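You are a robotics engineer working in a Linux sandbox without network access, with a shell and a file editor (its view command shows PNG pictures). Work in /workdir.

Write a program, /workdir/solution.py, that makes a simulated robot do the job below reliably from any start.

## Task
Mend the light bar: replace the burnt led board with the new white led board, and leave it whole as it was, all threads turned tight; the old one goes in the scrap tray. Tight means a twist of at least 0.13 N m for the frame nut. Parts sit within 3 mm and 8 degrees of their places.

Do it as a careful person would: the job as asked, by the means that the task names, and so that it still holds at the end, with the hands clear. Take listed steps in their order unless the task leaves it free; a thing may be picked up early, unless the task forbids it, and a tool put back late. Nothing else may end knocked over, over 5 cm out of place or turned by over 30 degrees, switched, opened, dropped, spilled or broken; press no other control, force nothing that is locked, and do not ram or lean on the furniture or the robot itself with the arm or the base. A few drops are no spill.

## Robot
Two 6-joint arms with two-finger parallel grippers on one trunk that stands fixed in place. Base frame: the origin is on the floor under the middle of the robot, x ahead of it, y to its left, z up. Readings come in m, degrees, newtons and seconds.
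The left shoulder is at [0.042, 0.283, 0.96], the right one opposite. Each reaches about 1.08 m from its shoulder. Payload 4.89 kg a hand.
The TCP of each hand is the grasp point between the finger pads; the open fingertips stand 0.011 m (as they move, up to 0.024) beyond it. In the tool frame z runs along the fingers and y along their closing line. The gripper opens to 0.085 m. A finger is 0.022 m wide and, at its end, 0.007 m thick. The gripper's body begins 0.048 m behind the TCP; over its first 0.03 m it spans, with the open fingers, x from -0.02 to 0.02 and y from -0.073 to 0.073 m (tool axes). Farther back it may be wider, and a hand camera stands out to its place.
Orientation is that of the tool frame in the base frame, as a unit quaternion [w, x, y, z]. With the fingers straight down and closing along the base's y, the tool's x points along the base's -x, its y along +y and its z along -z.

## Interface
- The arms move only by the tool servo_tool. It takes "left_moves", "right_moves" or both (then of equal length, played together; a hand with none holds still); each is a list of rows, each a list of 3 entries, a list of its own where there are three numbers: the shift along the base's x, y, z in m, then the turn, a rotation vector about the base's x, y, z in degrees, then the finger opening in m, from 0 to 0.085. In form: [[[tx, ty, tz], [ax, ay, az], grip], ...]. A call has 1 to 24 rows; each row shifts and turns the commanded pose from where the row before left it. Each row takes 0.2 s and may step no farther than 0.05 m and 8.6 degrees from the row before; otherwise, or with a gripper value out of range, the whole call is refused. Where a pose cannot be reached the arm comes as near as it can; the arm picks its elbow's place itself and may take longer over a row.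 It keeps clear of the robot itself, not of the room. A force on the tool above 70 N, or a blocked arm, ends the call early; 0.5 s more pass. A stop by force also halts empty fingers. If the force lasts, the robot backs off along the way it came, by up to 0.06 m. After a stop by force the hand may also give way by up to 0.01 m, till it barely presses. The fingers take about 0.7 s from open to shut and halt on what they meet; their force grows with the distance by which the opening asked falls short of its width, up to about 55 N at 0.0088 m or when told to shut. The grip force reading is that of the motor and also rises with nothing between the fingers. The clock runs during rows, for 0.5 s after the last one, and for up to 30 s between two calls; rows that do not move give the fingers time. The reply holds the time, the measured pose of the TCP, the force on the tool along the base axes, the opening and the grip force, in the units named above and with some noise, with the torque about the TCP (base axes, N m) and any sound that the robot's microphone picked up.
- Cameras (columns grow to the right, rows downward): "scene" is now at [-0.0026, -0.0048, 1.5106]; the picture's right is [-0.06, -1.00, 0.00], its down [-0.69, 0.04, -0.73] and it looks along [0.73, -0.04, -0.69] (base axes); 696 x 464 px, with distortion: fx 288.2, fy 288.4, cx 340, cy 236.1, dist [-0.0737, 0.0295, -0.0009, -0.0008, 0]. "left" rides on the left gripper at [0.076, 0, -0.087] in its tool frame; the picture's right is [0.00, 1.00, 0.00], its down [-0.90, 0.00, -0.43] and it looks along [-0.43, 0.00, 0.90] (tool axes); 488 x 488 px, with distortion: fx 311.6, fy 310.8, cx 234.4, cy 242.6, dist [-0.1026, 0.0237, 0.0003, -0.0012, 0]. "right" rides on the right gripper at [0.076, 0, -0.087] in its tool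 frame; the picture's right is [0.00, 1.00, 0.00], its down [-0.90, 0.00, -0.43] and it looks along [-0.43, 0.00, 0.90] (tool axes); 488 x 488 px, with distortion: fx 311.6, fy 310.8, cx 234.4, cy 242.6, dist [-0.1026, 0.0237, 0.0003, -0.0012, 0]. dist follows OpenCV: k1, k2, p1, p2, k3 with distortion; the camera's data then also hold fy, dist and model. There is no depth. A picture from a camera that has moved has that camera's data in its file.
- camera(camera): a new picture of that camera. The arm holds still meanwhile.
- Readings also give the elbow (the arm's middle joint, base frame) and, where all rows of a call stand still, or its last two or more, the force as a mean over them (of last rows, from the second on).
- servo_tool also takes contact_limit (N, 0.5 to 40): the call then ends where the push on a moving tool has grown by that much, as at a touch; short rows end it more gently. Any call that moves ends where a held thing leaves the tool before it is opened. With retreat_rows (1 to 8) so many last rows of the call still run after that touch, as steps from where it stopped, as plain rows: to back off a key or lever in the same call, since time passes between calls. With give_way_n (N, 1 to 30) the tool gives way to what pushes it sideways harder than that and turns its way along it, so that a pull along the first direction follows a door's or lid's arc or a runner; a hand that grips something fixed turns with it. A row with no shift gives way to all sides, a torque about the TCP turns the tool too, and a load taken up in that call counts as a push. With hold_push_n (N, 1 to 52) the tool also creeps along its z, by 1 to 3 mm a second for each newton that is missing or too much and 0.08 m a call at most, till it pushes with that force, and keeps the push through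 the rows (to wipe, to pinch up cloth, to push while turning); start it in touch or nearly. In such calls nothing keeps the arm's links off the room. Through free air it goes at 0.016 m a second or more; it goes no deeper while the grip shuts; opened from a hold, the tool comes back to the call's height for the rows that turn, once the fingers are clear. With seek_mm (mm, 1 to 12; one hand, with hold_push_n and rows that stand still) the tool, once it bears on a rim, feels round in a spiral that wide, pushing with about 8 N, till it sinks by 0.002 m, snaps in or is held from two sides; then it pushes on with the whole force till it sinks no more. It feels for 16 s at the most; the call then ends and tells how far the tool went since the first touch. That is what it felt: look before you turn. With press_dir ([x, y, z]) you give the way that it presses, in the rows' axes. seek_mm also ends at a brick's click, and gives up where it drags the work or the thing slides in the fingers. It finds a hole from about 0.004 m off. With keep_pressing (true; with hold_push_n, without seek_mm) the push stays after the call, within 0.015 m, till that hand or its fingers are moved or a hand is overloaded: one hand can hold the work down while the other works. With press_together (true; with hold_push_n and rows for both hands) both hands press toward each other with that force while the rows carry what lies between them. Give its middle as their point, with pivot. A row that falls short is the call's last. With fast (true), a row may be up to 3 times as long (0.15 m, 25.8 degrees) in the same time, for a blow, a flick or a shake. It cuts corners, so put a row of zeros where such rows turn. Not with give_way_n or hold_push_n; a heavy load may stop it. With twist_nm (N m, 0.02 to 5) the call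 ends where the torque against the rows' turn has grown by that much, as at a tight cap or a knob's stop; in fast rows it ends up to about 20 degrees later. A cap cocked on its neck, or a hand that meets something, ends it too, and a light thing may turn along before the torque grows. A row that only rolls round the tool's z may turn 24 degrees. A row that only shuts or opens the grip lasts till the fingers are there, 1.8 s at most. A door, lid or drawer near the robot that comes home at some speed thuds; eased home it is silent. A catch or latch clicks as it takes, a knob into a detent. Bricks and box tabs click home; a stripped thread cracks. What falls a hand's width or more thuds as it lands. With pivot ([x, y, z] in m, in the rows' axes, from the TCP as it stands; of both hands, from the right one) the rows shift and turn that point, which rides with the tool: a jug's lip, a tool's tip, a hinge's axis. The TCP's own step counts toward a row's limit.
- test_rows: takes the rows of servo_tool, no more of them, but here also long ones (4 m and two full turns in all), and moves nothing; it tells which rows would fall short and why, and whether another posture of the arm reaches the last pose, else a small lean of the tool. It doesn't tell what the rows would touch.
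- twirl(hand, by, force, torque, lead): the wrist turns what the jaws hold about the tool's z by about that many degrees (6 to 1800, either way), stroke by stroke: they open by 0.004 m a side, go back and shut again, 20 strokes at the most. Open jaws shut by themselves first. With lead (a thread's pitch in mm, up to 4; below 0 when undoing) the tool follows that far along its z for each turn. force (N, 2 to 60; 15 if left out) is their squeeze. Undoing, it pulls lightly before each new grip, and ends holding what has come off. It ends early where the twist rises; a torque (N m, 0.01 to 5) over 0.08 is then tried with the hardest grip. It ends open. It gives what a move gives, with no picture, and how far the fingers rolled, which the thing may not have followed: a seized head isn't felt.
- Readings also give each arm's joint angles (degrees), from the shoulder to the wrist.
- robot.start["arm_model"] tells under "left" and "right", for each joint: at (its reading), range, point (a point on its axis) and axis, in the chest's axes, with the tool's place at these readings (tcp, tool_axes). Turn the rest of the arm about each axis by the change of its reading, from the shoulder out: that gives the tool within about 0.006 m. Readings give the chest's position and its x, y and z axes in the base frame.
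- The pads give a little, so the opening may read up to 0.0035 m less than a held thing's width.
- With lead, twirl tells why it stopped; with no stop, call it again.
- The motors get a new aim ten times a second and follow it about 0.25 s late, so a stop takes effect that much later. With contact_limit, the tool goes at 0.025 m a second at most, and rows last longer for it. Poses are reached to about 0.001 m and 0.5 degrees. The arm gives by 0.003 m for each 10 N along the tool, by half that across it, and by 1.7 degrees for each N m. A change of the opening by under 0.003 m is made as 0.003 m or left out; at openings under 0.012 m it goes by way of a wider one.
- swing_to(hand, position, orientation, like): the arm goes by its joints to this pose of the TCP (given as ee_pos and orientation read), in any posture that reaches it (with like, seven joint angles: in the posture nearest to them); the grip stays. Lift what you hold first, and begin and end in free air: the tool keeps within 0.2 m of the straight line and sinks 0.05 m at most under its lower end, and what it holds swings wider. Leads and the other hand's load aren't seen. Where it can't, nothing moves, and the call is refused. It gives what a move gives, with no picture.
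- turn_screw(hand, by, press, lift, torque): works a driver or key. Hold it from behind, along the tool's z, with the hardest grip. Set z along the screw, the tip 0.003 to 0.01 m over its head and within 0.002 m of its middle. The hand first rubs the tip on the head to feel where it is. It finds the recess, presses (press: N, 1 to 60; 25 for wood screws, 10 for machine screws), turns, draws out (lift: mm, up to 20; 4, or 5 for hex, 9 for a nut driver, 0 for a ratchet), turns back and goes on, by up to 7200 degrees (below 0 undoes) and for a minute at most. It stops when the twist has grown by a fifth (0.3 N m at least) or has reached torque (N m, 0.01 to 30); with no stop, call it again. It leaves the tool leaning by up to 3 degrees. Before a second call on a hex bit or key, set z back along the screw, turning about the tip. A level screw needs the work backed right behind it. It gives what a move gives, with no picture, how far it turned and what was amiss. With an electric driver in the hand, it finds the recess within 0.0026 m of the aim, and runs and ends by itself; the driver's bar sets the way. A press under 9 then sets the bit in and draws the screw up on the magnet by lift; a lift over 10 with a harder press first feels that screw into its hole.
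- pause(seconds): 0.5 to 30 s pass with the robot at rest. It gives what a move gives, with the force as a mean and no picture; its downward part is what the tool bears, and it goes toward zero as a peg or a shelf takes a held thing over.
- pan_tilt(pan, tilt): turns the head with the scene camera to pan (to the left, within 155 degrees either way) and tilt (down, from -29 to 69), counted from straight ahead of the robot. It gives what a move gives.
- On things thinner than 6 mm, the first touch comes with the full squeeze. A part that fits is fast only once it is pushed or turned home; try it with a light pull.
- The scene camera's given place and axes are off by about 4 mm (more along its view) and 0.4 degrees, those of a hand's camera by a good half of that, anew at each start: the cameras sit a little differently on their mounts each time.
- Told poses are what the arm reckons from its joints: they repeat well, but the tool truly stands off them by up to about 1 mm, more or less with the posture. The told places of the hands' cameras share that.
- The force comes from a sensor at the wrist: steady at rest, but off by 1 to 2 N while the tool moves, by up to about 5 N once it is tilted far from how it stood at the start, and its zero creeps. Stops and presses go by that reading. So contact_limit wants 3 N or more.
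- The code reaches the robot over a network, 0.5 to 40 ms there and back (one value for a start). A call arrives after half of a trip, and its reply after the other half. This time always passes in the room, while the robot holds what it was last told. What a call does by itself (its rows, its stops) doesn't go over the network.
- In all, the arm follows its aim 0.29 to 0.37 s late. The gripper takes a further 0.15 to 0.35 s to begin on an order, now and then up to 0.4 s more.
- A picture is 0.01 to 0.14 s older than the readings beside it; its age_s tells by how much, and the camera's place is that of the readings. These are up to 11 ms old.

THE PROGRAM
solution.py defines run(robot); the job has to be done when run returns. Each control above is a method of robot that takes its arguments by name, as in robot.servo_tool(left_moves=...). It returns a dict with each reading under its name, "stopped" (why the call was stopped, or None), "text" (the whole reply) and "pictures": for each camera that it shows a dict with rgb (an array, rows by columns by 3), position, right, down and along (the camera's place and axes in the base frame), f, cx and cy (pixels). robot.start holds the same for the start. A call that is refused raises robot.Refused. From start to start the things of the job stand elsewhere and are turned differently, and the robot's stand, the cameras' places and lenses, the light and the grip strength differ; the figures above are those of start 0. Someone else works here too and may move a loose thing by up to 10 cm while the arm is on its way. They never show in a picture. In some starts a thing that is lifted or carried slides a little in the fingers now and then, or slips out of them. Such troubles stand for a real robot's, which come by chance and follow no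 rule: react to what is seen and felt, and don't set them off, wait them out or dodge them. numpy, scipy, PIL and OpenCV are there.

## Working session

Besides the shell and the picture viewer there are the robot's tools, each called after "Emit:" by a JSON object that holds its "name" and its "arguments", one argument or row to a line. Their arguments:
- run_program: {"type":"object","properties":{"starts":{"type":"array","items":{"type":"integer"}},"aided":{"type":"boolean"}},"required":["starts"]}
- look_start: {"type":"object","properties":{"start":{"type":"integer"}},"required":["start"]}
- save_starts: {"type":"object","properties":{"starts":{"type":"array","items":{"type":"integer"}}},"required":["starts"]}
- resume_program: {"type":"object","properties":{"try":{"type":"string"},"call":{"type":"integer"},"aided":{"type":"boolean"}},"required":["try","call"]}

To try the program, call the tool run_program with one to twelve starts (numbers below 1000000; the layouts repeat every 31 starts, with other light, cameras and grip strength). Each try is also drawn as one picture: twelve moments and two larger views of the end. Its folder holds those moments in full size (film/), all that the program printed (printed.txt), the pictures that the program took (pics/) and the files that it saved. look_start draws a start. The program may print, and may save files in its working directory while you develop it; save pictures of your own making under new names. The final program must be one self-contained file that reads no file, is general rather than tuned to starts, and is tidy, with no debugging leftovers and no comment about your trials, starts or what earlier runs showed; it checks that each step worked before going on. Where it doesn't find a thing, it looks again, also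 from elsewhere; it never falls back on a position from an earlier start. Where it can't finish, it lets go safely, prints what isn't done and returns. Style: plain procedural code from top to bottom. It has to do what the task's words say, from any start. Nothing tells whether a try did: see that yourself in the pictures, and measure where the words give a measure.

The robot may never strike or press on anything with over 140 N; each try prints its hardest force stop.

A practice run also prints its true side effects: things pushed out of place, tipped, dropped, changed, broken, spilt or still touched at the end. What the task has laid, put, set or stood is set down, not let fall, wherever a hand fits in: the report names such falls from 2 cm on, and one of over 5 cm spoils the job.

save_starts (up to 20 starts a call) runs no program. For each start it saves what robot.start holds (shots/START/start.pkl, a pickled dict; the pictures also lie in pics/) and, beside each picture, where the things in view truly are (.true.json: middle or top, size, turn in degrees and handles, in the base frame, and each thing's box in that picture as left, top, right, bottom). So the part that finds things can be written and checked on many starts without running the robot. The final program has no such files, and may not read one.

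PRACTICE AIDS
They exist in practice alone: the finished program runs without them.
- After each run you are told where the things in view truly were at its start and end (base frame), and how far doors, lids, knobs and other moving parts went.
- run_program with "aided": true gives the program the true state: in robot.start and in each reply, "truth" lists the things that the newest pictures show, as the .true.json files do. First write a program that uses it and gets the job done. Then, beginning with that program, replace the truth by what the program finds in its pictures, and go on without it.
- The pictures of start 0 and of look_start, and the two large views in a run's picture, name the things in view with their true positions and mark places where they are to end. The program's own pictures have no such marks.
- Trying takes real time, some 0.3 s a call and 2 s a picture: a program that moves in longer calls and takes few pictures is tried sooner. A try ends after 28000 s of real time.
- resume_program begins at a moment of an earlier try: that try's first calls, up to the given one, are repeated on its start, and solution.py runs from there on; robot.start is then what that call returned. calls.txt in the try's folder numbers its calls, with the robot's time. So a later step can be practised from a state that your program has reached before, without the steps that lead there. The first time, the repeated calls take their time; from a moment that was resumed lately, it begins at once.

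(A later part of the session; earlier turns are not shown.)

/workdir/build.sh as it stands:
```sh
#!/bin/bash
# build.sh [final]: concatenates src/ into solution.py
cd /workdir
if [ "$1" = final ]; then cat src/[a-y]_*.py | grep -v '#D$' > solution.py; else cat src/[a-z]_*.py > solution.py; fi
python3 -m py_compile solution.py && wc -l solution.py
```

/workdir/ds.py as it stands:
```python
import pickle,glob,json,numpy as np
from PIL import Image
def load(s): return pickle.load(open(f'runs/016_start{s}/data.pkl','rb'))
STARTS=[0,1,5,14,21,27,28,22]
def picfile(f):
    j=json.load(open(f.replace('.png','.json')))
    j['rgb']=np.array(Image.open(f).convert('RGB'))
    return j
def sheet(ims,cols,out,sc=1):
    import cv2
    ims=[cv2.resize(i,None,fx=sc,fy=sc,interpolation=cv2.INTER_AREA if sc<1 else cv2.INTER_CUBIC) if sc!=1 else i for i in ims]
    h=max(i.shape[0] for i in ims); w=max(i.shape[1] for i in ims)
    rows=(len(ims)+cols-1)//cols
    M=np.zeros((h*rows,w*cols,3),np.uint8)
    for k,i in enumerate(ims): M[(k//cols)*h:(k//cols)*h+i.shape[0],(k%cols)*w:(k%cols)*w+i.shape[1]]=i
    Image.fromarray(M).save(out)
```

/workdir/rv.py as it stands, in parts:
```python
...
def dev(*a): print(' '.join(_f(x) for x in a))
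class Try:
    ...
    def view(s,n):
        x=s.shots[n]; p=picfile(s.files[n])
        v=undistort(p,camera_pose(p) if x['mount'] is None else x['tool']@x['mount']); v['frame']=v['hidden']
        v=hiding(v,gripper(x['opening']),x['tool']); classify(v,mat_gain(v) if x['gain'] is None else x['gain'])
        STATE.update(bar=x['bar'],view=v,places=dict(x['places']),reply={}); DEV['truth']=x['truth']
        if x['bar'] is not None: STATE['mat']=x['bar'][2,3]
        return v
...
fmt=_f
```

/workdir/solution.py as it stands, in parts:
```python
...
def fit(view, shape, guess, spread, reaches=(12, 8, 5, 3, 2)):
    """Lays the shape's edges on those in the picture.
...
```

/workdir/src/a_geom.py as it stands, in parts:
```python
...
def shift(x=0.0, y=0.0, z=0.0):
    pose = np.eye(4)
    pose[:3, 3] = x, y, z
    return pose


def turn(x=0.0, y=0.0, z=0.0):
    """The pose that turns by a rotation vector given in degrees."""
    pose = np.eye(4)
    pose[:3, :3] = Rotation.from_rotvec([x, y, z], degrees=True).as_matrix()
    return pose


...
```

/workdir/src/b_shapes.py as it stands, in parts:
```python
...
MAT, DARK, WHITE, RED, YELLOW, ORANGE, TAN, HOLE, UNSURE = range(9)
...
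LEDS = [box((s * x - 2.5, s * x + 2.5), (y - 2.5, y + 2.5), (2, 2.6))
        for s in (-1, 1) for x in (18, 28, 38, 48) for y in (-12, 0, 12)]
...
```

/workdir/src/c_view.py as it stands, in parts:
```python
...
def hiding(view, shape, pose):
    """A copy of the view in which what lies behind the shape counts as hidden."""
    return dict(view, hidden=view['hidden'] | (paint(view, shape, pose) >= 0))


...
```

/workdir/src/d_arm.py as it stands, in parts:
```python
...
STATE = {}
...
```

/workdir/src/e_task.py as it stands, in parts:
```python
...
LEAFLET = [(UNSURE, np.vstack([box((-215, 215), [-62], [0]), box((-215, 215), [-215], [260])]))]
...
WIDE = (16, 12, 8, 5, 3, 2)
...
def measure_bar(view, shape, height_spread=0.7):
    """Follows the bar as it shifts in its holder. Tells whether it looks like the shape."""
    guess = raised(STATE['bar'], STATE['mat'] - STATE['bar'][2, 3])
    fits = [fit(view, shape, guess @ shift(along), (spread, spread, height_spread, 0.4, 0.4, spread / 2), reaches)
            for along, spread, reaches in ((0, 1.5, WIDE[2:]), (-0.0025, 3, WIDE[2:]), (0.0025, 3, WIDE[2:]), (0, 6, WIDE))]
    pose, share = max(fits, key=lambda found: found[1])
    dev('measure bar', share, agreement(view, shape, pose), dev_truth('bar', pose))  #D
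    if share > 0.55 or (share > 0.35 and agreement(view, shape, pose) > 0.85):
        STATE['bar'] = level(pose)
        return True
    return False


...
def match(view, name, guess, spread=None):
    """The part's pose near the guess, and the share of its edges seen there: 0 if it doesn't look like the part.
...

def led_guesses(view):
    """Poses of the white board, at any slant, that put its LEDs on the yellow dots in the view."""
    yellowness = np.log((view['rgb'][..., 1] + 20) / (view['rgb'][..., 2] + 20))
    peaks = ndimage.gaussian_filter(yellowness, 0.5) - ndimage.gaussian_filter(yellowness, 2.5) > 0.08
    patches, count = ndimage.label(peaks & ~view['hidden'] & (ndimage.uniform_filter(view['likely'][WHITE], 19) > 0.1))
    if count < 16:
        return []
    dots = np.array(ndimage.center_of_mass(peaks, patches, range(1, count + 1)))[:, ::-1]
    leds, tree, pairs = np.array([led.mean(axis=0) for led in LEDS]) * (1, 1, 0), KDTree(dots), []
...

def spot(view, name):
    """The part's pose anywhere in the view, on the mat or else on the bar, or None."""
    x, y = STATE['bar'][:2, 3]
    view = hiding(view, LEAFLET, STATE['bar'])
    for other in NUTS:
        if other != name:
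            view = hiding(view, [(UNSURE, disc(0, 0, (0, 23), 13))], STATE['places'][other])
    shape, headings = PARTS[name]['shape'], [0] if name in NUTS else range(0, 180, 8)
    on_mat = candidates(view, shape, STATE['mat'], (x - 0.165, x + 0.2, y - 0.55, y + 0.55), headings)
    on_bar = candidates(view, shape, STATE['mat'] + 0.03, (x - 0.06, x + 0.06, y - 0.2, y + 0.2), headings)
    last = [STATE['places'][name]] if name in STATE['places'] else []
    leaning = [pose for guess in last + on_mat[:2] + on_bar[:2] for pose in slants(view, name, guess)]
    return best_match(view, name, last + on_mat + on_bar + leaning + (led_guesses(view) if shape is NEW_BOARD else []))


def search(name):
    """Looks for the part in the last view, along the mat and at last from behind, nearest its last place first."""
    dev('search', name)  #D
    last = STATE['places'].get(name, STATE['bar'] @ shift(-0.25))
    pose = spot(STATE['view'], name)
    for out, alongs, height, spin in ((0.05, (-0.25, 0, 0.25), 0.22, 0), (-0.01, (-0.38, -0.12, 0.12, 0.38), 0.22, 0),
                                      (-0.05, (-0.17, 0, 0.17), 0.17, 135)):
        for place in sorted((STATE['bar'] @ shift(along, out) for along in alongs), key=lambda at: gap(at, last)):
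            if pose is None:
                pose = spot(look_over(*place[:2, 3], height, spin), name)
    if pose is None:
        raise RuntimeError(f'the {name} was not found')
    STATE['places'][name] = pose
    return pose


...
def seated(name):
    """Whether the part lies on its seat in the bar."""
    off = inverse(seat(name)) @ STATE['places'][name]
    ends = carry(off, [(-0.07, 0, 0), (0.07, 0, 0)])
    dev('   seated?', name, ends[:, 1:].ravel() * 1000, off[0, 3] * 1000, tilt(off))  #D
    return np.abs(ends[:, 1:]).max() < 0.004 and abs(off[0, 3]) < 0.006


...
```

View /workdir/o.png

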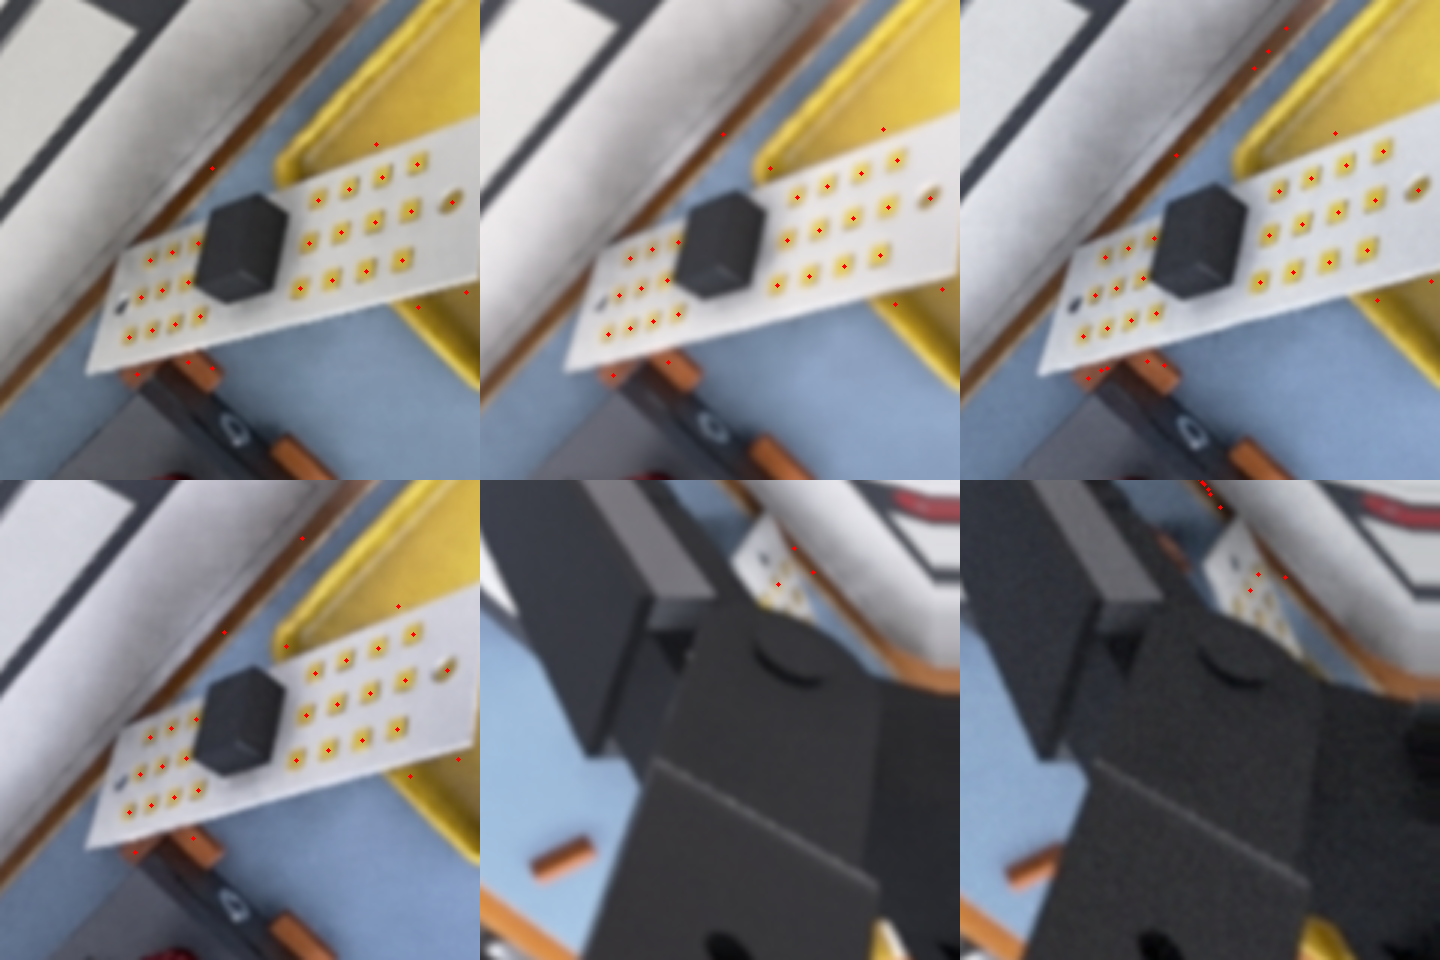

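```bash
cd /workdir && python3 - <<'EOF'
s=open('src/e_task.py').read()
a=s.index('def led_guesses(view):'); b=s.index('def spot(view, name):')
new='''def yellow_dots(view):
    """The pixels of the small yellow spots that lie on or by something white."""
    yellowness = np.log((view['rgb'][..., 1] + 20) / (view['rgb'][..., 2] + 20))
    peaks = ndimage.gaussian_filter(yellowness, 0.5) - ndimage.gaussian_filter(yellowness, 2.5) > 0.08
    patches, count = ndimage.label(peaks & ~view['hidden'] & (ndimage.uniform_filter(view['likely'][WHITE], 19) > 0.1))
    return np.reshape(ndimage.center_of_mass(peaks, patches, range(1, count + 1)), (-1, 2))[:, ::-1]


def led_guesses(view):
    """Poses of the white board, at any slant, that put its LEDs on yellow dots: first one half's, then both."""
    dots, leds, lattices = yellow_dots(view), np.array([led.mean(axis=0) for led in LEDS]) * (1, 1, 0), {}
    if len(dots) < 12:
        return []
    tree = KDTree(dots)
    for dot in dots:
        for along, across in permutations(dots[tree.query(dot, 6)[1][1:]] - dot, 2):
            expected = dot + (leds[:, :2] - (0.028, 0)) / (0.01, 0.012) @ [along, across]
            for least_x in (0, 0, -1, -1):
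                misses, nearest = tree.query(expected)
                hit = (misses < 0.25 * np.linalg.norm(along)) & (leds[:, 0] > least_x)
                if len(set(nearest[hit])) < 9:
                    break
                warp = cv2.findHomography(leds[hit, :2], dots[nearest[hit]])[0]
                if warp is None:
                    break
                expected = cv2.perspectiveTransform(leds[None, :, :2], warp)[0]
            else:
                lattices[frozenset(nearest[hit])] = leds[hit], (dots[nearest[hit]] - view['middle']) / view['f']
    found = []
    for members, (points, rays) in lattices.items():
        _, spins, places, misses = cv2.solvePnPGeneric(points, rays, np.eye(3), None, flags=cv2.SOLVEPNP_IPPE)
        found += [(len(members) - 8 * miss * view['f'], shift(*place.ravel()) @ turn(*np.degrees(spin.ravel())))
                  for spin, place, miss in zip(spins, places, np.ravel(misses)) if miss * view['f'] < 1]
    dev('leds', len(dots), len(lattices), np.sort([score for score, _ in found])[::-1][:6])  #D
    return [view['pose'] @ pose @ turn(180 * (pose[:3, 2] @ pose[:3, 3] > 0)) @ shift(z=-0.0026)
            for _, pose in sorted(found, key=lambda each: -each[0])[:4]]


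'''
open('src/e_task.py','w').write(s[:a]+new+s[b:])
EOF
cat > t30.py <<'EOF'
from rv import *
import rv,time
log=[]
rv.dev=lambda *a:log.append(' '.join(fmt(x) for x in a))
for d in ['025_start12','026_start12','027_start74','028_start74','029_start74','030_start43','032_start12','033_start229']:
    S=Try('runs/'+d)
    for n in sorted(S.shots):
        if n<17 or n>53 or (n>46 and d not in('027_start74','033_start229')): continue
        v=S.view(n); log.clear(); t=time.time()
        g=led_guesses(hiding(v,LEAFLET,STATE['bar'])); t=time.time()-t
        if g or n==46:
            r=[match(v,'white board',p) for p in g]
            print(d,n,f'{t:.1f}s',log[0] if log else '', [fmt(p) for p in g[:2]], [(fmt(p),round(s,2)) for p,s in r if s][:2])
EOF
python3 t30.py 2>&1 | cut -c1-330
```

```text
025_start12 25 0.1s leds 21 23 [7.71 7.25 6.87 6.85 6.85 6.74] ['[0.9515 -0.1154 0.8345 h157.9 t105.1]', '[0.9356 -0.1004 0.8558 h-157.0 t105.4]'] []
025_start12 46 0.2s leds 44 27 [20.38 16.25 14.24 11.09 8.25 7.55] ['[0.8970 -0.0623 0.7981 h68.5 t56.0]', '[0.9002 -0.0541 0.7934 h-111.5 t56.0]'] [('[0.8971 -0.0620 0.7973 h68.4 t56.0]', np.float64(0.9)), ('[0.8992 -0.0546 0.7896 h-110.6 t56.9]', np.float64(0.57))]
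026_start12 46 0.2s leds 45 23 [20.41 16.28 14.40 11.29 8.65 7.81] ['[0.8967 -0.0626 0.7986 h-111.3 t56.2]', '[0.8999 -0.0545 0.7941 h-111.3 t56.3]'] [('[0.8968 -0.0620 0.7972 h-111.4 t56.0]', np.float64(0.92)), ('[0.8989 -0.0549 0.7900 h-110.4 t57.1]', np.float64(0.56))]
027_start74 32 0.1s leds 32 2 [3.00] ['[0.8362 -0.0726 0.9681 h167.5 t97.9]'] []
027_start74 46 0.2s leds 67 59 [20.28 16.15 14.15 13.12 11.40 11.32] ['[0.8976 -0.0629 0.7989 h68.2 t56.1]', '[0.9008 -0.0547 0.7941 h-111.8 t56.1]'] [('[0.8977 -0.0627 0.7981 h68.1 t55.6]', np.float64(0.77)), ('[0.9000 -0.0551 0.7900 h-111.0 t56.5]', np.float64(0.51))]
027_start74 50 0.1s leds 31 46 [11.73 11.66 10.81 10.75 10.75 10.74] ['[0.9742 -0.5052 0.3924 h83.5 t84.8]', '[0.9810 -0.5173 0.3802 h89.4 t95.2]'] []
027_start74 53 0.2s leds 47 77 [12.34 12.32 11.78 11.74 9.46 9.27] ['[0.6408 -0.1141 0.6682 h104.0 t49.6]', '[0.7479 0.0398 0.7942 h85.5 t49.4]'] []
028_start74 46 0.3s leds 72 102 [19.99 15.88 14.97 14.88 14.61 14.42] ['[0.8975 -0.0626 0.7986 h-111.7 t56.1]', '[0.9008 -0.0544 0.7939 h-111.7 t56.1]'] [('[0.8977 -0.0624 0.7980 h-111.7 t55.7]', np.float64(0.78)), ('[0.8999 -0.0550 0.7906 h-110.8 t56.8]', np.float64(0.5))]
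029_start74 46 0.3s leds 71 92 [20.41 16.29 14.30 12.29 11.34 10.06] ['[0.8973 -0.0631 0.7987 h68.2 t56.1]', '[0.9005 -0.0550 0.7942 h-111.7 t56.1]'] [('[0.8974 -0.0629 0.7984 h68.2 t55.7]', np.float64(0.78))]
030_start43 46 0.2s leds 57 26 [20.52 16.41 14.25 11.40 8.56 7.70] ['[0.8984 -0.0638 0.7998 h68.3 t55.6]', '[0.9017 -0.0557 0.7952 h-111.7 t55.7]'] [('[0.8986 -0.0635 0.7986 h68.2 t55.6]', np.float64(0.91)), ('[0.9009 -0.0563 0.7913 h-110.9 t56.9]', np.float64(0.56))]
032_start12 25 0.0s leds 19 1 [2.31] ['[0.8242 -0.0260 0.8879 h-22.2 t74.6]'] []
032_start12 46 0.2s leds 66 29 [20.56 16.45 15.02 14.45 14.37 11.55] ['[0.8968 -0.0626 0.7991 h68.6 t56.3]', '[0.9000 -0.0543 0.7941 h-111.4 t56.3]'] [('[0.8969 -0.0620 0.7973 h68.5 t56.1]', np.float64(0.9)), ('[0.8991 -0.0546 0.7897 h-110.5 t57.1]', np.float64(0.56))]
033_start229 46 0.1s leds 64 26 [20.66 16.61 13.38 11.16 8.78 7.90] ['[0.8982 -0.0635 0.7993 h68.6 t55.9]', '[0.9014 -0.0552 0.7944 h-111.4 t55.9]'] [('[0.8984 -0.0631 0.7981 h68.5 t55.6]', np.float64(0.89)), ('[0.9006 -0.0559 0.7906 h-110.7 t56.8]', np.float64(0.57))]
033_start229 50 0.1s leds 47 7 [8.88 8.14 7.95 7.48 7.35 7.23] ['[0.8980 -0.0652 0.7985 h68.7 t55.2]', '[0.8951 -0.0537 0.7506 h-38.2 t44.5]'] []
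033_start229 53 0.4s leds 87 240 [17.61 17.18 16.71 16.48 16.46 16.42] ['[0.9178 -0.3119 0.4536 h-89.9 t90.8]', '[0.9230 -0.3104 0.4534 h-86.1 t88.9]'] []
```

```bash
cd /workdir && python3 - <<'EOF'
s=open('src/e_task.py').read()
old=s[s.index("    fits = [fit(view, shape, guess @ shift(along)"):s.index("    pose, share = max(fits, key=lambda found: found[1])\n    dev('measure bar'")]
new='''    starts = ((0, 1.5, WIDE[2:]), (-0.0025, 3, WIDE[2:]), (0.0025, 3, WIDE[2:]), (0, 6, WIDE))
    fits = [fit(view, shape, guess @ shift(along), (spread, spread, height_spread, 0.4, 0.4, spread / 2), reaches)
            for along, spread, reaches in starts]
'''
s=s.replace(old,new)
s=s.replace("abs(off[0, 3]) < 0.006","abs(off[0, 3]) < 0.008")
s=s.replace("(-0.05, (-0.17, 0, 0.17), 0.17, 135)","(-0.05, (-0.17, -0.12, 0, 0.12, 0.17), 0.17, 135)")
open('src/e_task.py','w').write(s)
EOF
./build.sh final; awk 'length>120{print FILENAME": "FNR}' solution.py; ./build.sh
```

```text
1370 solution.py
1441 solution.py
```

Emit:
{"name": "run_program", "arguments": {
  "starts": [222,223,224,225,226,227,228,246,247,260,291,322]
}}

```text
start 222: the program ran to its end; ended at 1334 s after 528 calls; force stops 0; side effects: none; picture: runs/034_start222/film.png
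truly, at the start (base frame, m): white led board middle [0.715, -0.14, 0.771], turned 87.0 degrees; opal diffuser middle [0.82, 0.19, 0.791], turned -90.0 degrees; clamp frame middle [0.82, 0.19, 0.788], turned -90.0 degrees; frame nut middle [0.82, 0.276, 0.803], turned -90.0 degrees; frame nut middle [0.82, 0.104, 0.803], turned -90.0 degrees; lightbar scrap top [0.822, -0.065, 0.764], turned -90.0 degrees; scrap tray middle [0.822, -0.065, 0.773], turned -90.0 degrees; light bar board middle [0.775, 0.19, 0.759], turned -90.0 degrees
truly, at the end (base frame, m): opal diffuser middle [0.82, 0.189, 0.791], turned -90.0 degrees; clamp frame middle [0.82, 0.188, 0.788], turned -90.0 degrees; frame nut middle [0.821, 0.275, 0.803], turned 116.0 degrees; frame nut middle [0.82, 0.103, 0.803], turned 122.0 degrees; burnt led board middle [0.822, -0.066, 0.771], turned -90.0 degrees; lightbar scrap top [0.822, -0.065, 0.764], turned -90.0 degrees
truly, parts that move: near dimmer dial turns from -120 (shut) to 120 (open) degrees: 0 at the start, 0 to 0 on the way, 0 at the end; near light head turns from -20 (shut) to 30 (open) degrees: 0 at the start, 0 to 0 on the way, 0 at the end; near light switch turns from -12 (shut) to 12 (open) degrees: 12 at the start, 12 to 12 on the way, 12 at the end; right clamp knob turns from 0 (shut) to 120 (open) degrees: 0 at the start, 0 to 0 on the way, 0 at the end; touch panel turns from 21 (shut) to 50 (open) degrees: 20.7 at the start, 20.7 to 20.7 on the way, 20.7 at the end
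The light bar is mended.

start 223: the program ran to its end; ended at 1177 s after 472 calls; force stops 0; side effects: none; picture: runs/034_start223/film.png
truly, at the start (base frame, m): white led board middle [0.849, -0.055, 0.767], turned -4.0 degrees; opal diffuser middle [0.87, 0.09, 0.791], turned -90.0 degrees; clamp frame middle [0.87, 0.09, 0.788], turned -90.0 degrees; frame nut middle [0.87, 0.176, 0.803], turned -90.0 degrees; frame nut middle [0.87, 0.004, 0.803], turned -90.0 degrees; lightbar scrap top [0.854, -0.203, 0.764], turned 85.0 degrees; scrap tray middle [0.854, -0.203, 0.773], turned 85.0 degrees; stylus middle [1.016, -0.3, 0.753], turned -78.0 degrees
truly, at the end (base frame, m): opal diffuser middle [0.87, 0.087, 0.791], turned -91.0 degrees; clamp frame middle [0.87, 0.087, 0.788], turned -91.0 degrees; frame nut middle [0.871, 0.174, 0.803], turned 113.0 degrees; frame nut middle [0.869, 0.002, 0.803], turned 119.0 degrees; burnt led board middle [0.854, -0.202, 0.771], turned -95.0 degrees; lightbar scrap top [0.854, -0.203, 0.764], turned 85.0 degrees
truly, parts that move: near light head turns from -20 (shut) to 30 (open) degrees: 0 at the start, 0 to 0 on the way, 0 at the end; near light switch turns from -12 (shut) to 12 (open) degrees: 12 at the start, 12 to 12 on the way, 12 at the end; near dimmer dial turns from -120 (shut) to 120 (open) degrees: 0 at the start, 0 to 0 on the way, 0 at the end; touch panel turns from 21 (shut) to 50 (open) degrees: 20.7 at the start, 20.7 to 20.7 on the way, 20.7 at the end; right clamp knob turns from 0 (shut) to 120 (open) degrees: 0 at the start, 0 to 0 on the way, 0 at the end
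The light bar is mended.

start 224: the program ran to its end; ended at 1280 s after 522 calls; force stops 0; side effects: none; picture: runs/034_start224/film.png
truly, at the start (base frame, m): white led board middle [0.768, -0.097, 0.775], turned 91.0 degrees; opal diffuser middle [0.87, 0.14, 0.791], turned -90.0 degrees; clamp frame middle [0.87, 0.14, 0.788], turned -90.0 degrees; frame nut middle [0.87, 0.226, 0.803], turned -90.0 degrees; frame nut middle [0.87, 0.054, 0.803], turned -90.0 degrees; lightbar scrap top [0.872, -0.115, 0.764], turned -90.0 degrees; light bar board middle [0.825, 0.14, 0.759], turned -90.0 degrees; light bar housing middle [0.87, 0.14, 0.779], turned -90.0 degrees
truly, at the end (base frame, m): opal diffuser middle [0.868, 0.139, 0.791], turned -90.0 degrees; clamp frame middle [0.869, 0.138, 0.788], turned -90.0 degrees; frame nut middle [0.869, 0.225, 0.803], turned 115.0 degrees; frame nut middle [0.869, 0.053, 0.803], turned 124.0 degrees; burnt led board middle [0.871, -0.115, 0.771], turned -91.0 degrees; lightbar scrap top [0.872, -0.115, 0.764], turned -90.0 degrees
truly, parts that move: near light head turns from -20 (shut) to 30 (open) degrees: 0 at the start, 0 to 0 on the way, 0 at the end; near light switch turns from -12 (shut) to 12 (open) degrees: 12 at the start, 12 to 12 on the way, 12 at the end; near dimmer dial turns from -120 (shut) to 120 (open) degrees: 0 at the start, 0 to 0 on the way, 0 at the end
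The light bar is mended.

start 225: the program ran to its end; ended at 1229 s after 496 calls; force stops 0; side effects: none; picture: runs/034_start225/film.png
truly, at the start (base frame, m): white led board middle [0.794, -0.21, 0.772], turned 90.0 degrees; opal diffuser middle [0.87, -0.01, 0.791], turned -90.0 degrees; clamp frame middle [0.87, -0.01, 0.788], turned -90.0 degrees; frame nut middle [0.87, 0.076, 0.803], turned -90.0 degrees; frame nut middle [0.87, -0.096, 0.803], turned -90.0 degrees; lightbar scrap top [0.872, -0.265, 0.764], turned -90.0 degrees; light bar board middle [0.825, -0.01, 0.759], turned -90.0 degrees; scrap tray middle [0.872, -0.265, 0.773], turned -90.0 degrees; light bar housing middle [0.87, -0.01, 0.779], turned -90.0 degrees
truly, at the end (base frame, m): opal diffuser middle [0.869, -0.01, 0.791], turned -90.0 degrees; clamp frame middle [0.869, -0.01, 0.788], turned -90.0 degrees; frame nut middle [0.869, 0.076, 0.803], turned 119.0 degrees; frame nut middle [0.869, -0.096, 0.803], turned 109.0 degrees; burnt led board middle [0.871, -0.265, 0.771], turned -90.0 degrees; lightbar scrap top [0.872, -0.265, 0.764], turned -90.0 degrees
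truly, parts that move: near light switch turns from -12 (shut) to 12 (open) degrees: 12 at the start, 12 to 12 on the way, 12 at the end; near dimmer dial turns from -120 (shut) to 120 (open) degrees: 0 at the start, 0 to 0 on the way, 0 at the end; near light head turns from -20 (shut) to 30 (open) degrees: 0 at the start, 0 to 0 on the way, 0 at the end; touch panel turns from 21 (shut) to 50 (open) degrees: 20.7 at the start, 20.7 to 20.7 on the way, 20.7 at the end
The light bar is mended.

start 226: the program ran to its end; ended at 1236 s after 503 calls; force stops 0; side effects: none; picture: runs/034_start226/film.png
truly, at the start (base frame, m): white led board middle [0.729, -0.212, 0.775], turned 87.0 degrees; opal diffuser middle [0.82, 0.09, 0.791], turned -90.0 degrees; clamp frame middle [0.82, 0.09, 0.788], turned -90.0 degrees; frame nut middle [0.82, 0.176, 0.803], turned -90.0 degrees; frame nut middle [0.82, 0.004, 0.803], turned -90.0 degrees; lightbar scrap top [0.822, -0.165, 0.764], turned -90.0 degrees; scrap tray middle [0.822, -0.165, 0.773], turned -90.0 degrees; light bar board middle [0.775, 0.09, 0.759], turned -90.0 degrees; light bar housing middle [0.82, 0.09, 0.779], turned -90.0 degrees
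truly, at the end (base frame, m): opal diffuser middle [0.819, 0.089, 0.791], turned -90.0 degrees; clamp frame middle [0.819, 0.089, 0.788], turned -90.0 degrees; frame nut middle [0.82, 0.175, 0.803], turned 108.0 degrees; frame nut middle [0.819, 0.003, 0.803], turned 137.0 degrees; burnt led board middle [0.822, -0.165, 0.771], turned -90.0 degrees; lightbar scrap top [0.822, -0.165, 0.764], turned -90.0 degrees
truly, parts that move: near dimmer dial turns from -120 (shut) to 120 (open) degrees: 0 at the start, 0 to 0 on the way, 0 at the end; near light head turns from -20 (shut) to 30 (open) degrees: 0 at the start, 0 to 0 on the way, 0 at the end; near light switch turns from -12 (shut) to 12 (open) degrees: 12 at the start, 12 to 12 on the way, 12 at the end; touch panel turns from 21 (shut) to 50 (open) degrees: 20.7 at the start, 20.7 to 20.7 on the way, 20.7 at the end
The light bar is mended.

start 227: the program ran to its end; ended at 1353 s after 550 calls; force stops 0; side effects: none; picture: runs/034_start227/film.png
truly, at the start (base frame, m): white led board middle [0.701, -0.133, 0.771], turned 119.0 degrees; opal diffuser middle [0.82, 0.04, 0.791], turned -90.0 degrees; clamp frame middle [0.82, 0.04, 0.788], turned -90.0 degrees; frame nut middle [0.82, 0.126, 0.803], turned -90.0 degrees; frame nut middle [0.82, -0.046, 0.803], turned -90.0 degrees; lightbar scrap top [0.822, -0.215, 0.764], turned -90.0 degrees; light bar board middle [0.775, 0.04, 0.759], turned -90.0 degrees; scrap tray middle [0.822, -0.215, 0.773], turned -90.0 degrees; light bar housing middle [0.82, 0.04, 0.779], turned -90.0 degrees
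truly, at the end (base frame, m): opal diffuser middle [0.82, 0.039, 0.791], turned -91.0 degrees; clamp frame middle [0.819, 0.039, 0.788], turned -90.0 degrees; frame nut middle [0.821, 0.126, 0.803], turned 121.0 degrees; frame nut middle [0.819, -0.046, 0.803], turned -76.0 degrees; burnt led board middle [0.822, -0.215, 0.771], turned -90.0 degrees; lightbar scrap top [0.822, -0.215, 0.764], turned -90.0 degrees
truly, parts that move: near dimmer dial turns from -120 (shut) to 120 (open) degrees: 0 at the start, 0 to 0 on the way, 0 at the end; near light head turns from -20 (shut) to 30 (open) degrees: 0 at the start, 0 to 0 on the way, 0 at the end; near light switch turns from -12 (shut) to 12 (open) degrees: 12 at the start, 12 to 12 on the way, 12 at the end; touch panel turns from 21 (shut) to 50 (open) degrees: 20.7 at the start, 20.7 to 20.7 on the way, 20.7 at the end; right spring contact slides from 0 (shut) to 4 (open) mm: -0 at the start, -0 to -0 on the way, -0 at the end
The light bar is mended.

start 228: the program ran to its end; ended at 1254 s after 509 calls; force stops 0; side effects: none; picture: runs/034_start228/film.png
truly, at the start (base frame, m): white led board middle [0.747, -0.268, 0.768], turned 69.0 degrees; opal diffuser middle [0.87, 0.09, 0.791], turned -90.0 degrees; clamp frame middle [0.87, 0.09, 0.788], turned -90.0 degrees; frame nut middle [0.87, 0.176, 0.803], turned -90.0 degrees; frame nut middle [0.87, 0.004, 0.803], turned -90.0 degrees; lightbar scrap top [0.872, -0.165, 0.764], turned -90.0 degrees; mug middle [1.03, 0.5, 0.797], turned -30.0 degrees; sticky notes middle [1.02, 0.36, 0.755], turned -97.0 degrees; scrap tray middle [0.872, -0.165, 0.773], turned -90.0 degrees; light bar board middle [0.825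, 0.09, 0.759], turned -90.0 degrees; rechargeable battery middle [0.975, 0.585, 0.775], turned -90.0 degrees; light bar housing middle [0.87, 0.09, 0.779], turned -90.0 degrees; rechargeable battery middle [0.975, 0.62, 0.775], turned -90.0 degrees
truly, at the end (base frame, m): opal diffuser middle [0.87, 0.089, 0.791], turned -91.0 degrees; clamp frame middle [0.869, 0.089, 0.788], turned -91.0 degrees; frame nut middle [0.871, 0.175, 0.803], turned 111.0 degrees; frame nut middle [0.869, 0.003, 0.803], turned 108.0 degrees; burnt led board middle [0.872, -0.166, 0.771], turned -90.0 degrees; lightbar scrap top [0.872, -0.165, 0.764], turned -90.0 degrees
truly, parts that move: near light head turns from -20 (shut) to 30 (open) degrees: 0 at the start, 0 to 0 on the way, 0 at the end; near light switch turns from -12 (shut) to 12 (open) degrees: 12 at the start, 12 to 12 on the way, 12 at the end; near dimmer dial turns from -120 (shut) to 120 (open) degrees: 0 at the start, 0 to 0 on the way, 0 at the end; touch panel turns from 21 (shut) to 50 (open) degrees: 20.7 at the start, 20.7 to 20.7 on the way, 20.7 at the end; right clamp knob turns from 0 (shut) to 120 (open) degrees: 0 at the start, 0 to 0 on the way, 0 at the end
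The light bar is mended.

start 246: the program ran to its end; ended at 1224 s after 511 calls; force stops 0; side effects: none; picture: runs/034_start246/film.png
truly, at the start (base frame, m): white led board middle [0.767, -0.27, 0.775], turned -90.0 degrees; opal diffuser middle [0.87, -0.01, 0.791], turned -90.0 degrees; clamp frame middle [0.87, -0.01, 0.788], turned -90.0 degrees; frame nut middle [0.87, 0.076, 0.803], turned -90.0 degrees; frame nut middle [0.87, -0.096, 0.803], turned -90.0 degrees; lightbar scrap top [0.872, -0.265, 0.764], turned -90.0 degrees; scrap tray middle [0.872, -0.265, 0.773], turned -90.0 degrees
truly, at the end (base frame, m): opal diffuser middle [0.869, -0.011, 0.791], turned -90.0 degrees; clamp frame middle [0.869, -0.01, 0.788], turned -90.0 degrees; frame nut middle [0.87, 0.075, 0.803], turned 144.0 degrees; frame nut middle [0.869, -0.097, 0.803], turned 112.0 degrees; burnt led board middle [0.872, -0.265, 0.771], turned -90.0 degrees; lightbar scrap top [0.872, -0.265, 0.764], turned -90.0 degrees
truly, parts that move: near dimmer dial turns from -120 (shut) to 120 (open) degrees: 0 at the start, 0 to 0 on the way, 0 at the end; near light head turns from -20 (shut) to 30 (open) degrees: 0 at the start, 0 to 0 on the way, 0 at the end; near light switch turns from -12 (shut) to 12 (open) degrees: 12 at the start, 12 to 12 on the way, 12 at the end; touch panel turns from 21 (shut) to 50 (open) degrees: 20.7 at the start, 20.7 to 20.7 on the way, 20.7 at the end
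The light bar is mended.

start 247: the program ran to its end; ended at 1334 s after 527 calls; force stops 0; side effects: none; picture: runs/034_start247/film.png
truly, at the start (base frame, m): white led board middle [0.767, -0.27, 0.775], turned -90.0 degrees; opal diffuser middle [0.87, -0.01, 0.791], turned -90.0 degrees; clamp frame middle [0.87, -0.01, 0.788], turned -90.0 degrees; frame nut middle [0.87, 0.076, 0.803], turned -90.0 degrees; frame nut middle [0.87, -0.096, 0.803], turned -90.0 degrees; lightbar scrap top [0.872, -0.265, 0.764], turned -90.0 degrees; scrap tray middle [0.872, -0.265, 0.773], turned -90.0 degrees
truly, at the end (base frame, m): opal diffuser middle [0.87, -0.012, 0.791], turned -90.0 degrees; clamp frame middle [0.87, -0.012, 0.788], turned -90.0 degrees; frame nut middle [0.87, 0.075, 0.803], turned 105.0 degrees; frame nut middle [0.87, -0.097, 0.803], turned 42.0 degrees; burnt led board middle [0.872, -0.266, 0.771], turned -90.0 degrees; lightbar scrap top [0.872, -0.265, 0.764], turned -90.0 degrees
truly, parts that move: near light switch turns from -12 (shut) to 12 (open) degrees: 12 at the start, 12 to 12 on the way, 12 at the end; near dimmer dial turns from -120 (shut) to 120 (open) degrees: 0 at the start, 0 to 0 on the way, 0 at the end; near light head turns from -20 (shut) to 30 (open) degrees: 0 at the start, 0 to 0 on the way, 0 at the end; touch panel turns from 21 (shut) to 50 (open) degrees: 20.7 at the start, 20.7 to 20.7 on the way, 20.7 at the end
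The light bar is mended.

start 260: the program ran to its end; ended at 1318 s after 526 calls; force stops 0; side effects: none; picture: runs/034_start260/film.png
truly, at the start (base frame, m): white led board middle [0.904, -0.064, 0.803], turned -111.0 degrees; opal diffuser middle [0.87, 0.09, 0.791], turned -90.0 degrees; clamp frame middle [0.87, 0.09, 0.788], turned -90.0 degrees; frame nut middle [0.87, 0.176, 0.803], turned -90.0 degrees; frame nut middle [0.87, 0.004, 0.803], turned -90.0 degrees; lightbar scrap top [0.872, -0.165, 0.764], turned -90.0 degrees; light bar board middle [0.825, 0.09, 0.759], turned -90.0 degrees; scrap tray middle [0.872, -0.165, 0.773], turned -90.0 degrees; light bar housing middle [0.87, 0.09, 0.779], turned -90.0 degrees
truly, at the end (base frame, m): opal diffuser middle [0.87, 0.089, 0.791], turned -91.0 degrees; clamp frame middle [0.87, 0.088, 0.788], turned -91.0 degrees; frame nut middle [0.871, 0.175, 0.803], turned 110.0 degrees; frame nut middle [0.869, 0.003, 0.803], turned 122.0 degrees; burnt led board middle [0.872, -0.167, 0.771], turned -90.0 degrees; lightbar scrap top [0.872, -0.165, 0.764], turned -90.0 degrees
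truly, parts that move: right clamp knob turns from 0 (shut) to 120 (open) degrees: 0 at the start, 0 to 0 on the way, 0 at the end; touch panel turns from 21 (shut) to 50 (open) degrees: 20.7 at the start, 20.7 to 20.7 on the way, 20.7 at the end; left clamp knob turns from 0 (shut) to 120 (open) degrees: 0 at the start, 0 to 0 on the way, 0 at the end; near dimmer dial turns from -120 (shut) to 120 (open) degrees: 0 at the start, 0 to 0 on the way, 0 at the end; near light head turns from -20 (shut) to 30 (open) degrees: 0 at the start, 0 to 0 on the way, 0 at the end; right spring contact slides from 0 (shut) to 4 (open) mm: -0 at the start, -0 to -0 on the way, -0 at the end; left spring contact slides from 0 (shut) to 4 (open) mm: -0 at the start, -0 to -0 on the way, -0 at the end; near light switch turns from -12 (shut) to 12 (open) degrees: 12 at the start, 12 to 12 on the way, 12 at the end
The light bar is mended.

start 291: the program ran to its end; ended at 1304 s after 530 calls; force stops 0; side effects: none; picture: runs/034_start291/film.png
truly, at the start (base frame, m): white led board middle [0.904, -0.063, 0.803], turned -111.0 degrees; opal diffuser middle [0.87, 0.09, 0.791], turned -90.0 degrees; clamp frame middle [0.87, 0.09, 0.788], turned -90.0 degrees; frame nut middle [0.87, 0.176, 0.803], turned -90.0 degrees; frame nut middle [0.87, 0.004, 0.803], turned -90.0 degrees; lightbar scrap top [0.872, -0.165, 0.764], turned -90.0 degrees; scrap tray middle [0.872, -0.165, 0.773], turned -90.0 degrees
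truly, at the end (base frame, m): opal diffuser middle [0.87, 0.089, 0.791], turned -90.0 degrees; clamp frame middle [0.87, 0.089, 0.788], turned -91.0 degrees; frame nut middle [0.871, 0.175, 0.803], turned 110.0 degrees; frame nut middle [0.869, 0.003, 0.803], turned 115.0 degrees; burnt led board middle [0.872, -0.166, 0.771], turned -90.0 degrees; lightbar scrap top [0.872, -0.165, 0.764], turned -90.0 degrees
truly, parts that move: right clamp knob turns from 0 (shut) to 120 (open) degrees: 0 at the start, 0 to 0 on the way, 0 at the end; touch panel turns from 21 (shut) to 50 (open) degrees: 20.7 at the start, 20.7 to 20.7 on the way, 20.7 at the end; left clamp knob turns from 0 (shut) to 120 (open) degrees: 0 at the start, 0 to 0 on the way, 0 at the end; near dimmer dial turns from -120 (shut) to 120 (open) degrees: 0 at the start, 0 to 0 on the way, 0 at the end; near light head turns from -20 (shut) to 30 (open) degrees: 0 at the start, 0 to 0 on the way, 0 at the end; right spring contact slides from 0 (shut) to 4 (open) mm: -0 at the start, -0 to -0 on the way, -0 at the end; left spring contact slides from 0 (shut) to 4 (open) mm: -0 at the start, -0 to -0 on the way, -0 at the end; near light switch turns from -12 (shut) to 12 (open) degrees: 12 at the start, 12 to 12 on the way, 12 at the end
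The light bar is mended.

start 322: the program ran to its end; ended at 1349 s after 526 calls; force stops 0; side effects: none; picture: runs/034_start322/film.png
truly, at the start (base frame, m): white led board middle [0.904, -0.063, 0.803], turned -111.0 degrees; opal diffuser middle [0.87, 0.09, 0.791], turned -90.0 degrees; clamp frame middle [0.87, 0.09, 0.788], turned -90.0 degrees; frame nut middle [0.87, 0.176, 0.803], turned -90.0 degrees; frame nut middle [0.87, 0.004, 0.803], turned -90.0 degrees; lightbar scrap top [0.872, -0.165, 0.764], turned -90.0 degrees; light bar board middle [0.825, 0.09, 0.759], turned -90.0 degrees; light bar housing middle [0.87, 0.09, 0.779], turned -90.0 degrees; light bar leaflet middle [1.026, 0.09, 0.883], turned -90.0 degrees; sticky notes middle [1.02, 0.36, 0.755], turned -97.0 degrees; mug middle [1.03, 0.5, 0.797], turned -30.0 degrees
truly, at the end (base frame, m): opal diffuser middle [0.869, 0.088, 0.791], turned -90.0 degrees; clamp frame middle [0.869, 0.088, 0.788], turned -91.0 degrees; frame nut middle [0.871, 0.175, 0.803], turned 106.0 degrees; frame nut middle [0.869, 0.003, 0.803], turned 115.0 degrees; burnt led board middle [0.872, -0.165, 0.771], turned -90.0 degrees; lightbar scrap top [0.872, -0.165, 0.764], turned -90.0 degrees
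truly, parts that move: right clamp knob turns from 0 (shut) to 120 (open) degrees: 0 at the start, 0 to 0 on the way, 0 at the end; touch panel turns from 21 (shut) to 50 (open) degrees: 20.7 at the start, 20.7 to 20.7 on the way, 20.7 at the end; left clamp knob turns from 0 (shut) to 120 (open) degrees: 0 at the start, 0 to 0 on the way, 0 at the end; near dimmer dial turns from -120 (shut) to 120 (open) degrees: 0 at the start, 0 to 0 on the way, 0 at the end; near light head turns from -20 (shut) to 30 (open) degrees: 0 at the start, 0 to 0 on the way, 0 at the end; right spring contact slides from 0 (shut) to 4 (open) mm: -0 at the start, -0 to -0 on the way, -0 at the end; left spring contact slides from 0 (shut) to 4 (open) mm: -0 at the start, -0 to -0 on the way, -0 at the end; near light switch turns from -12 (shut) to 12 (open) degrees: 12 at the start, 12 to 12 on the way, 12 at the end
The light bar is mended.
```

```bash
cd /workdir; python3 ev.py 034 none 14 | cut -c1-200; grep -h "strokes" runs/034_start*/log.txt | awk '{printf "%s/%s ", $4,$5} END{print ""}'
```

```text
-- runs/034_start222
  [put_on white board] #275 697.3 lowered 4.66 [0.02 -0.16 -4.66 -0.09 -0.17 -0.05]
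  [put_on white board] #279 701.5 slid [-0.05 -0.00 -4.18 0.25 0.03 0.00]
  [put_on frame] #324 777.8 STOP stopped in row 5 (left hand): the held thing left the tool; the commanded pose is now the measured one
  [put_on frame] #324 777.8 LOST frame
  [put_on frame] #328 782.0 search frame
  [put_on frame] #328 782.0 measure bar 0.36 0.79 [0.8186 0.1808 0.7586 h89.5 t0.0]
  [screw_on left nut] #384 884.0 measure bar 0.59 0.92 [0.8211 0.1893 0.7580 h90.1 t0.2]
-- runs/034_start223
-- runs/034_start224
  [unscrew left nut] #98 276.2 slid [-0.35 0.12 1.95 -0.02 1.16 0.00]
  [lay_aside diffuser] #220 575.4 STOP stopped in row 8 (left hand): the held thing left the tool; the commanded pose is now the measured one
  [lay_aside diffuser] #220 575.4 LOST diffuser
  [put_on white board] #283 693.7 STOP stopped in row 3 (left hand): the held thing left the tool; the commanded pose is now the measured one
  [put_on white board] #283 693.7 LOST white board
  [put_on white board] #287 697.6 measure bar 0.21 0.32 [0.8725 0.1422 0.7592 h89.6 t0.0]
  [put_on white board] #293 712.4 search white board
  [put_on diffuser] #327 782.1 slid [0.68 0.04 -3.10 -0.03 -2.85 -0.15]
  [screw_on left nut] #371 851.5 measure bar 0.64 0.93 [0.8702 0.1397 0.7591 h89.9 t0.2]
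   ... 9
-- runs/034_start225
  [put_on diffuser] #291 722.0 slid [0.78 -0.17 -2.72 0.01 -2.61 0.10]
  [put_on frame] #320 766.6 lowered 16.53 [-2.92 -0.14 -16.27 -0.16 -0.62 -0.04]
-- runs/034_start226
  [unscrew left nut] #98 271.2 slid [-0.62 0.08 -3.34 -0.01 -0.76 0.00]
  [unscrew right nut] #177 495.4 pull 1.27
  [lay_aside diffuser] #228 582.6 slid [0.25 0.09 -2.85 -0.01 -2.45 -0.10]
  [put_on white board] #274 659.8 STOP stopped in row 2 (right hand): the held thing left the tool; the commanded pose is now the measured one
  [put_on white board] #274 659.8 LOST white board
  [put_on white board] #278 664.1 measure bar 0.47 0.80 [0.8214 0.0916 0.7594 h90.3 t0.0]
  [screw_on left nut] #357 813.0 measure bar 0.59 0.93 [0.8207 0.0858 0.7592 h90.4 t0.1]
  [screw_on right nut] #433 1027.4 measure bar 0.60 0.95 [0.8197 0.0878 0.7592 h90.0 t0.2]
-- runs/034_start227
  [screw_on left nut] #336 789.6 measure bar 0.58 0.94 [0.8204 0.0389 0.7600 h89.8 t0.1]
  [screw_on right nut] #422 1017.7 strokes 1 0
  [screw_on right nut] #426 1021.9 search right nut
  [screw_on right nut] #426 1021.9 NOTE stand up right nut 88.64 True
  [screw_on right nut] #449 1075.1 NOTE stand up right nut 88.76 False
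-- runs/034_start228
  [screw_on left nut] #334 791.5 measure bar 0.56 0.93 [0.8706 0.0879 0.7582 h90.2 t0.1]
  [screw_on right nut] #410 1010.7 measure bar 0.50 0.95 [0.8700 0.0885 0.7581 h89.8 t0.1]
  [screw_on right nut] #445 1146.5 NOTE rebased 2.05
  [screw_on right nut] #498 1233.0 twists 0.00 [0.00 0.16 0.18 0.15 0.18 0.22 0.19 0.27 0.37]
-- runs/034_start246
  [lay_aside diffuser] #218 554.7 STOP stopped in row 8 (left hand): the held thing left the tool; the commanded pose is now the measured one
  [lay_aside diffuser] #218 554.7 LOST diffuser
  [put_on diffuser] #305 722.8 slid [1.03 -0.16 -3.82 0.01 -3.63 0.37]
  [put_on frame] #324 746.4 LOST frame
  [put_on frame] #328 750.5 search frame
  [put_on frame] #340 771.6 slid [1.32 0.02 -4.02 0.00 -2.63 0.07]
-- runs/034_start247
  [scrap burnt board] #250 643.8 lowered 4.85 [-0.60 -0.56 -4.82 0.10 0.26 0.23]
  [screw_on right nut] #401 1003.5 search right nut
  [screw_on right nut] #401 1003.5 NOTE stand up right nut 87.62 False
  [screw_on right nut] #424 1055.6 NOTE stand up right nut 90.01 False
-- runs/034_start260
  [make_ready white board] #46 127.8 NOTE lay flat right [0.8996 -0.0626 0.7983 h-111.8 t55.5] (np.float64(42.054546783211634), np.float64(-144.00111014347607)) (np.float64(84.5
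  [make_ready white board] #57 158.1 slid [0.27 0.27 -3.33 -0.02 -3.04 -0.11]
  [lay_aside frame] #249 663.4 slid [0.01 0.15 -3.80 -0.03 -1.42 -0.07]
-- runs/034_start291
  [make_ready white board] #46 125.8 NOTE lay flat right [0.8979 -0.0626 0.7976 h-111.4 t55.8] (np.float64(41.62667795474358), np.float64(-143.7168275127458)) (np.float64(84.554
  [screw_on right nut] #454 1095.2 measure bar 0.59 0.96 [0.8696 0.0889 0.7575 h89.9 t0.2]
-- runs/034_start322
  [make_ready white board] #46 127.8 NOTE lay flat right [0.8976 -0.0620 0.7978 h-111.8 t56.0] (np.float64(42.57390225591341), np.float64(-144.40827790571944)) (np.float64(84.62
  [make_ready white board] #63 173.6 lowered 2.56 [2.41 0.12 -0.95 0.02 0.11 -0.10]
  [screw_on left nut] #377 914.0 measure bar 0.55 0.94 [0.8708 0.0891 0.7583 h90.5 t0.1]
22/0.26 22/0.26 22/0.24 22/0.24 22/0.24 22/0.26 22/0.30 22/0.27 22/0.25 22/0.24 22/0.29 1/0 22/0.24 22/0.30 22/0.32 22/0.26 22/0.24 22/0.26 22/0.26 22/0.26 22/0.24 22/0.24 22/0.26 22/0.27 22/0.26 
```

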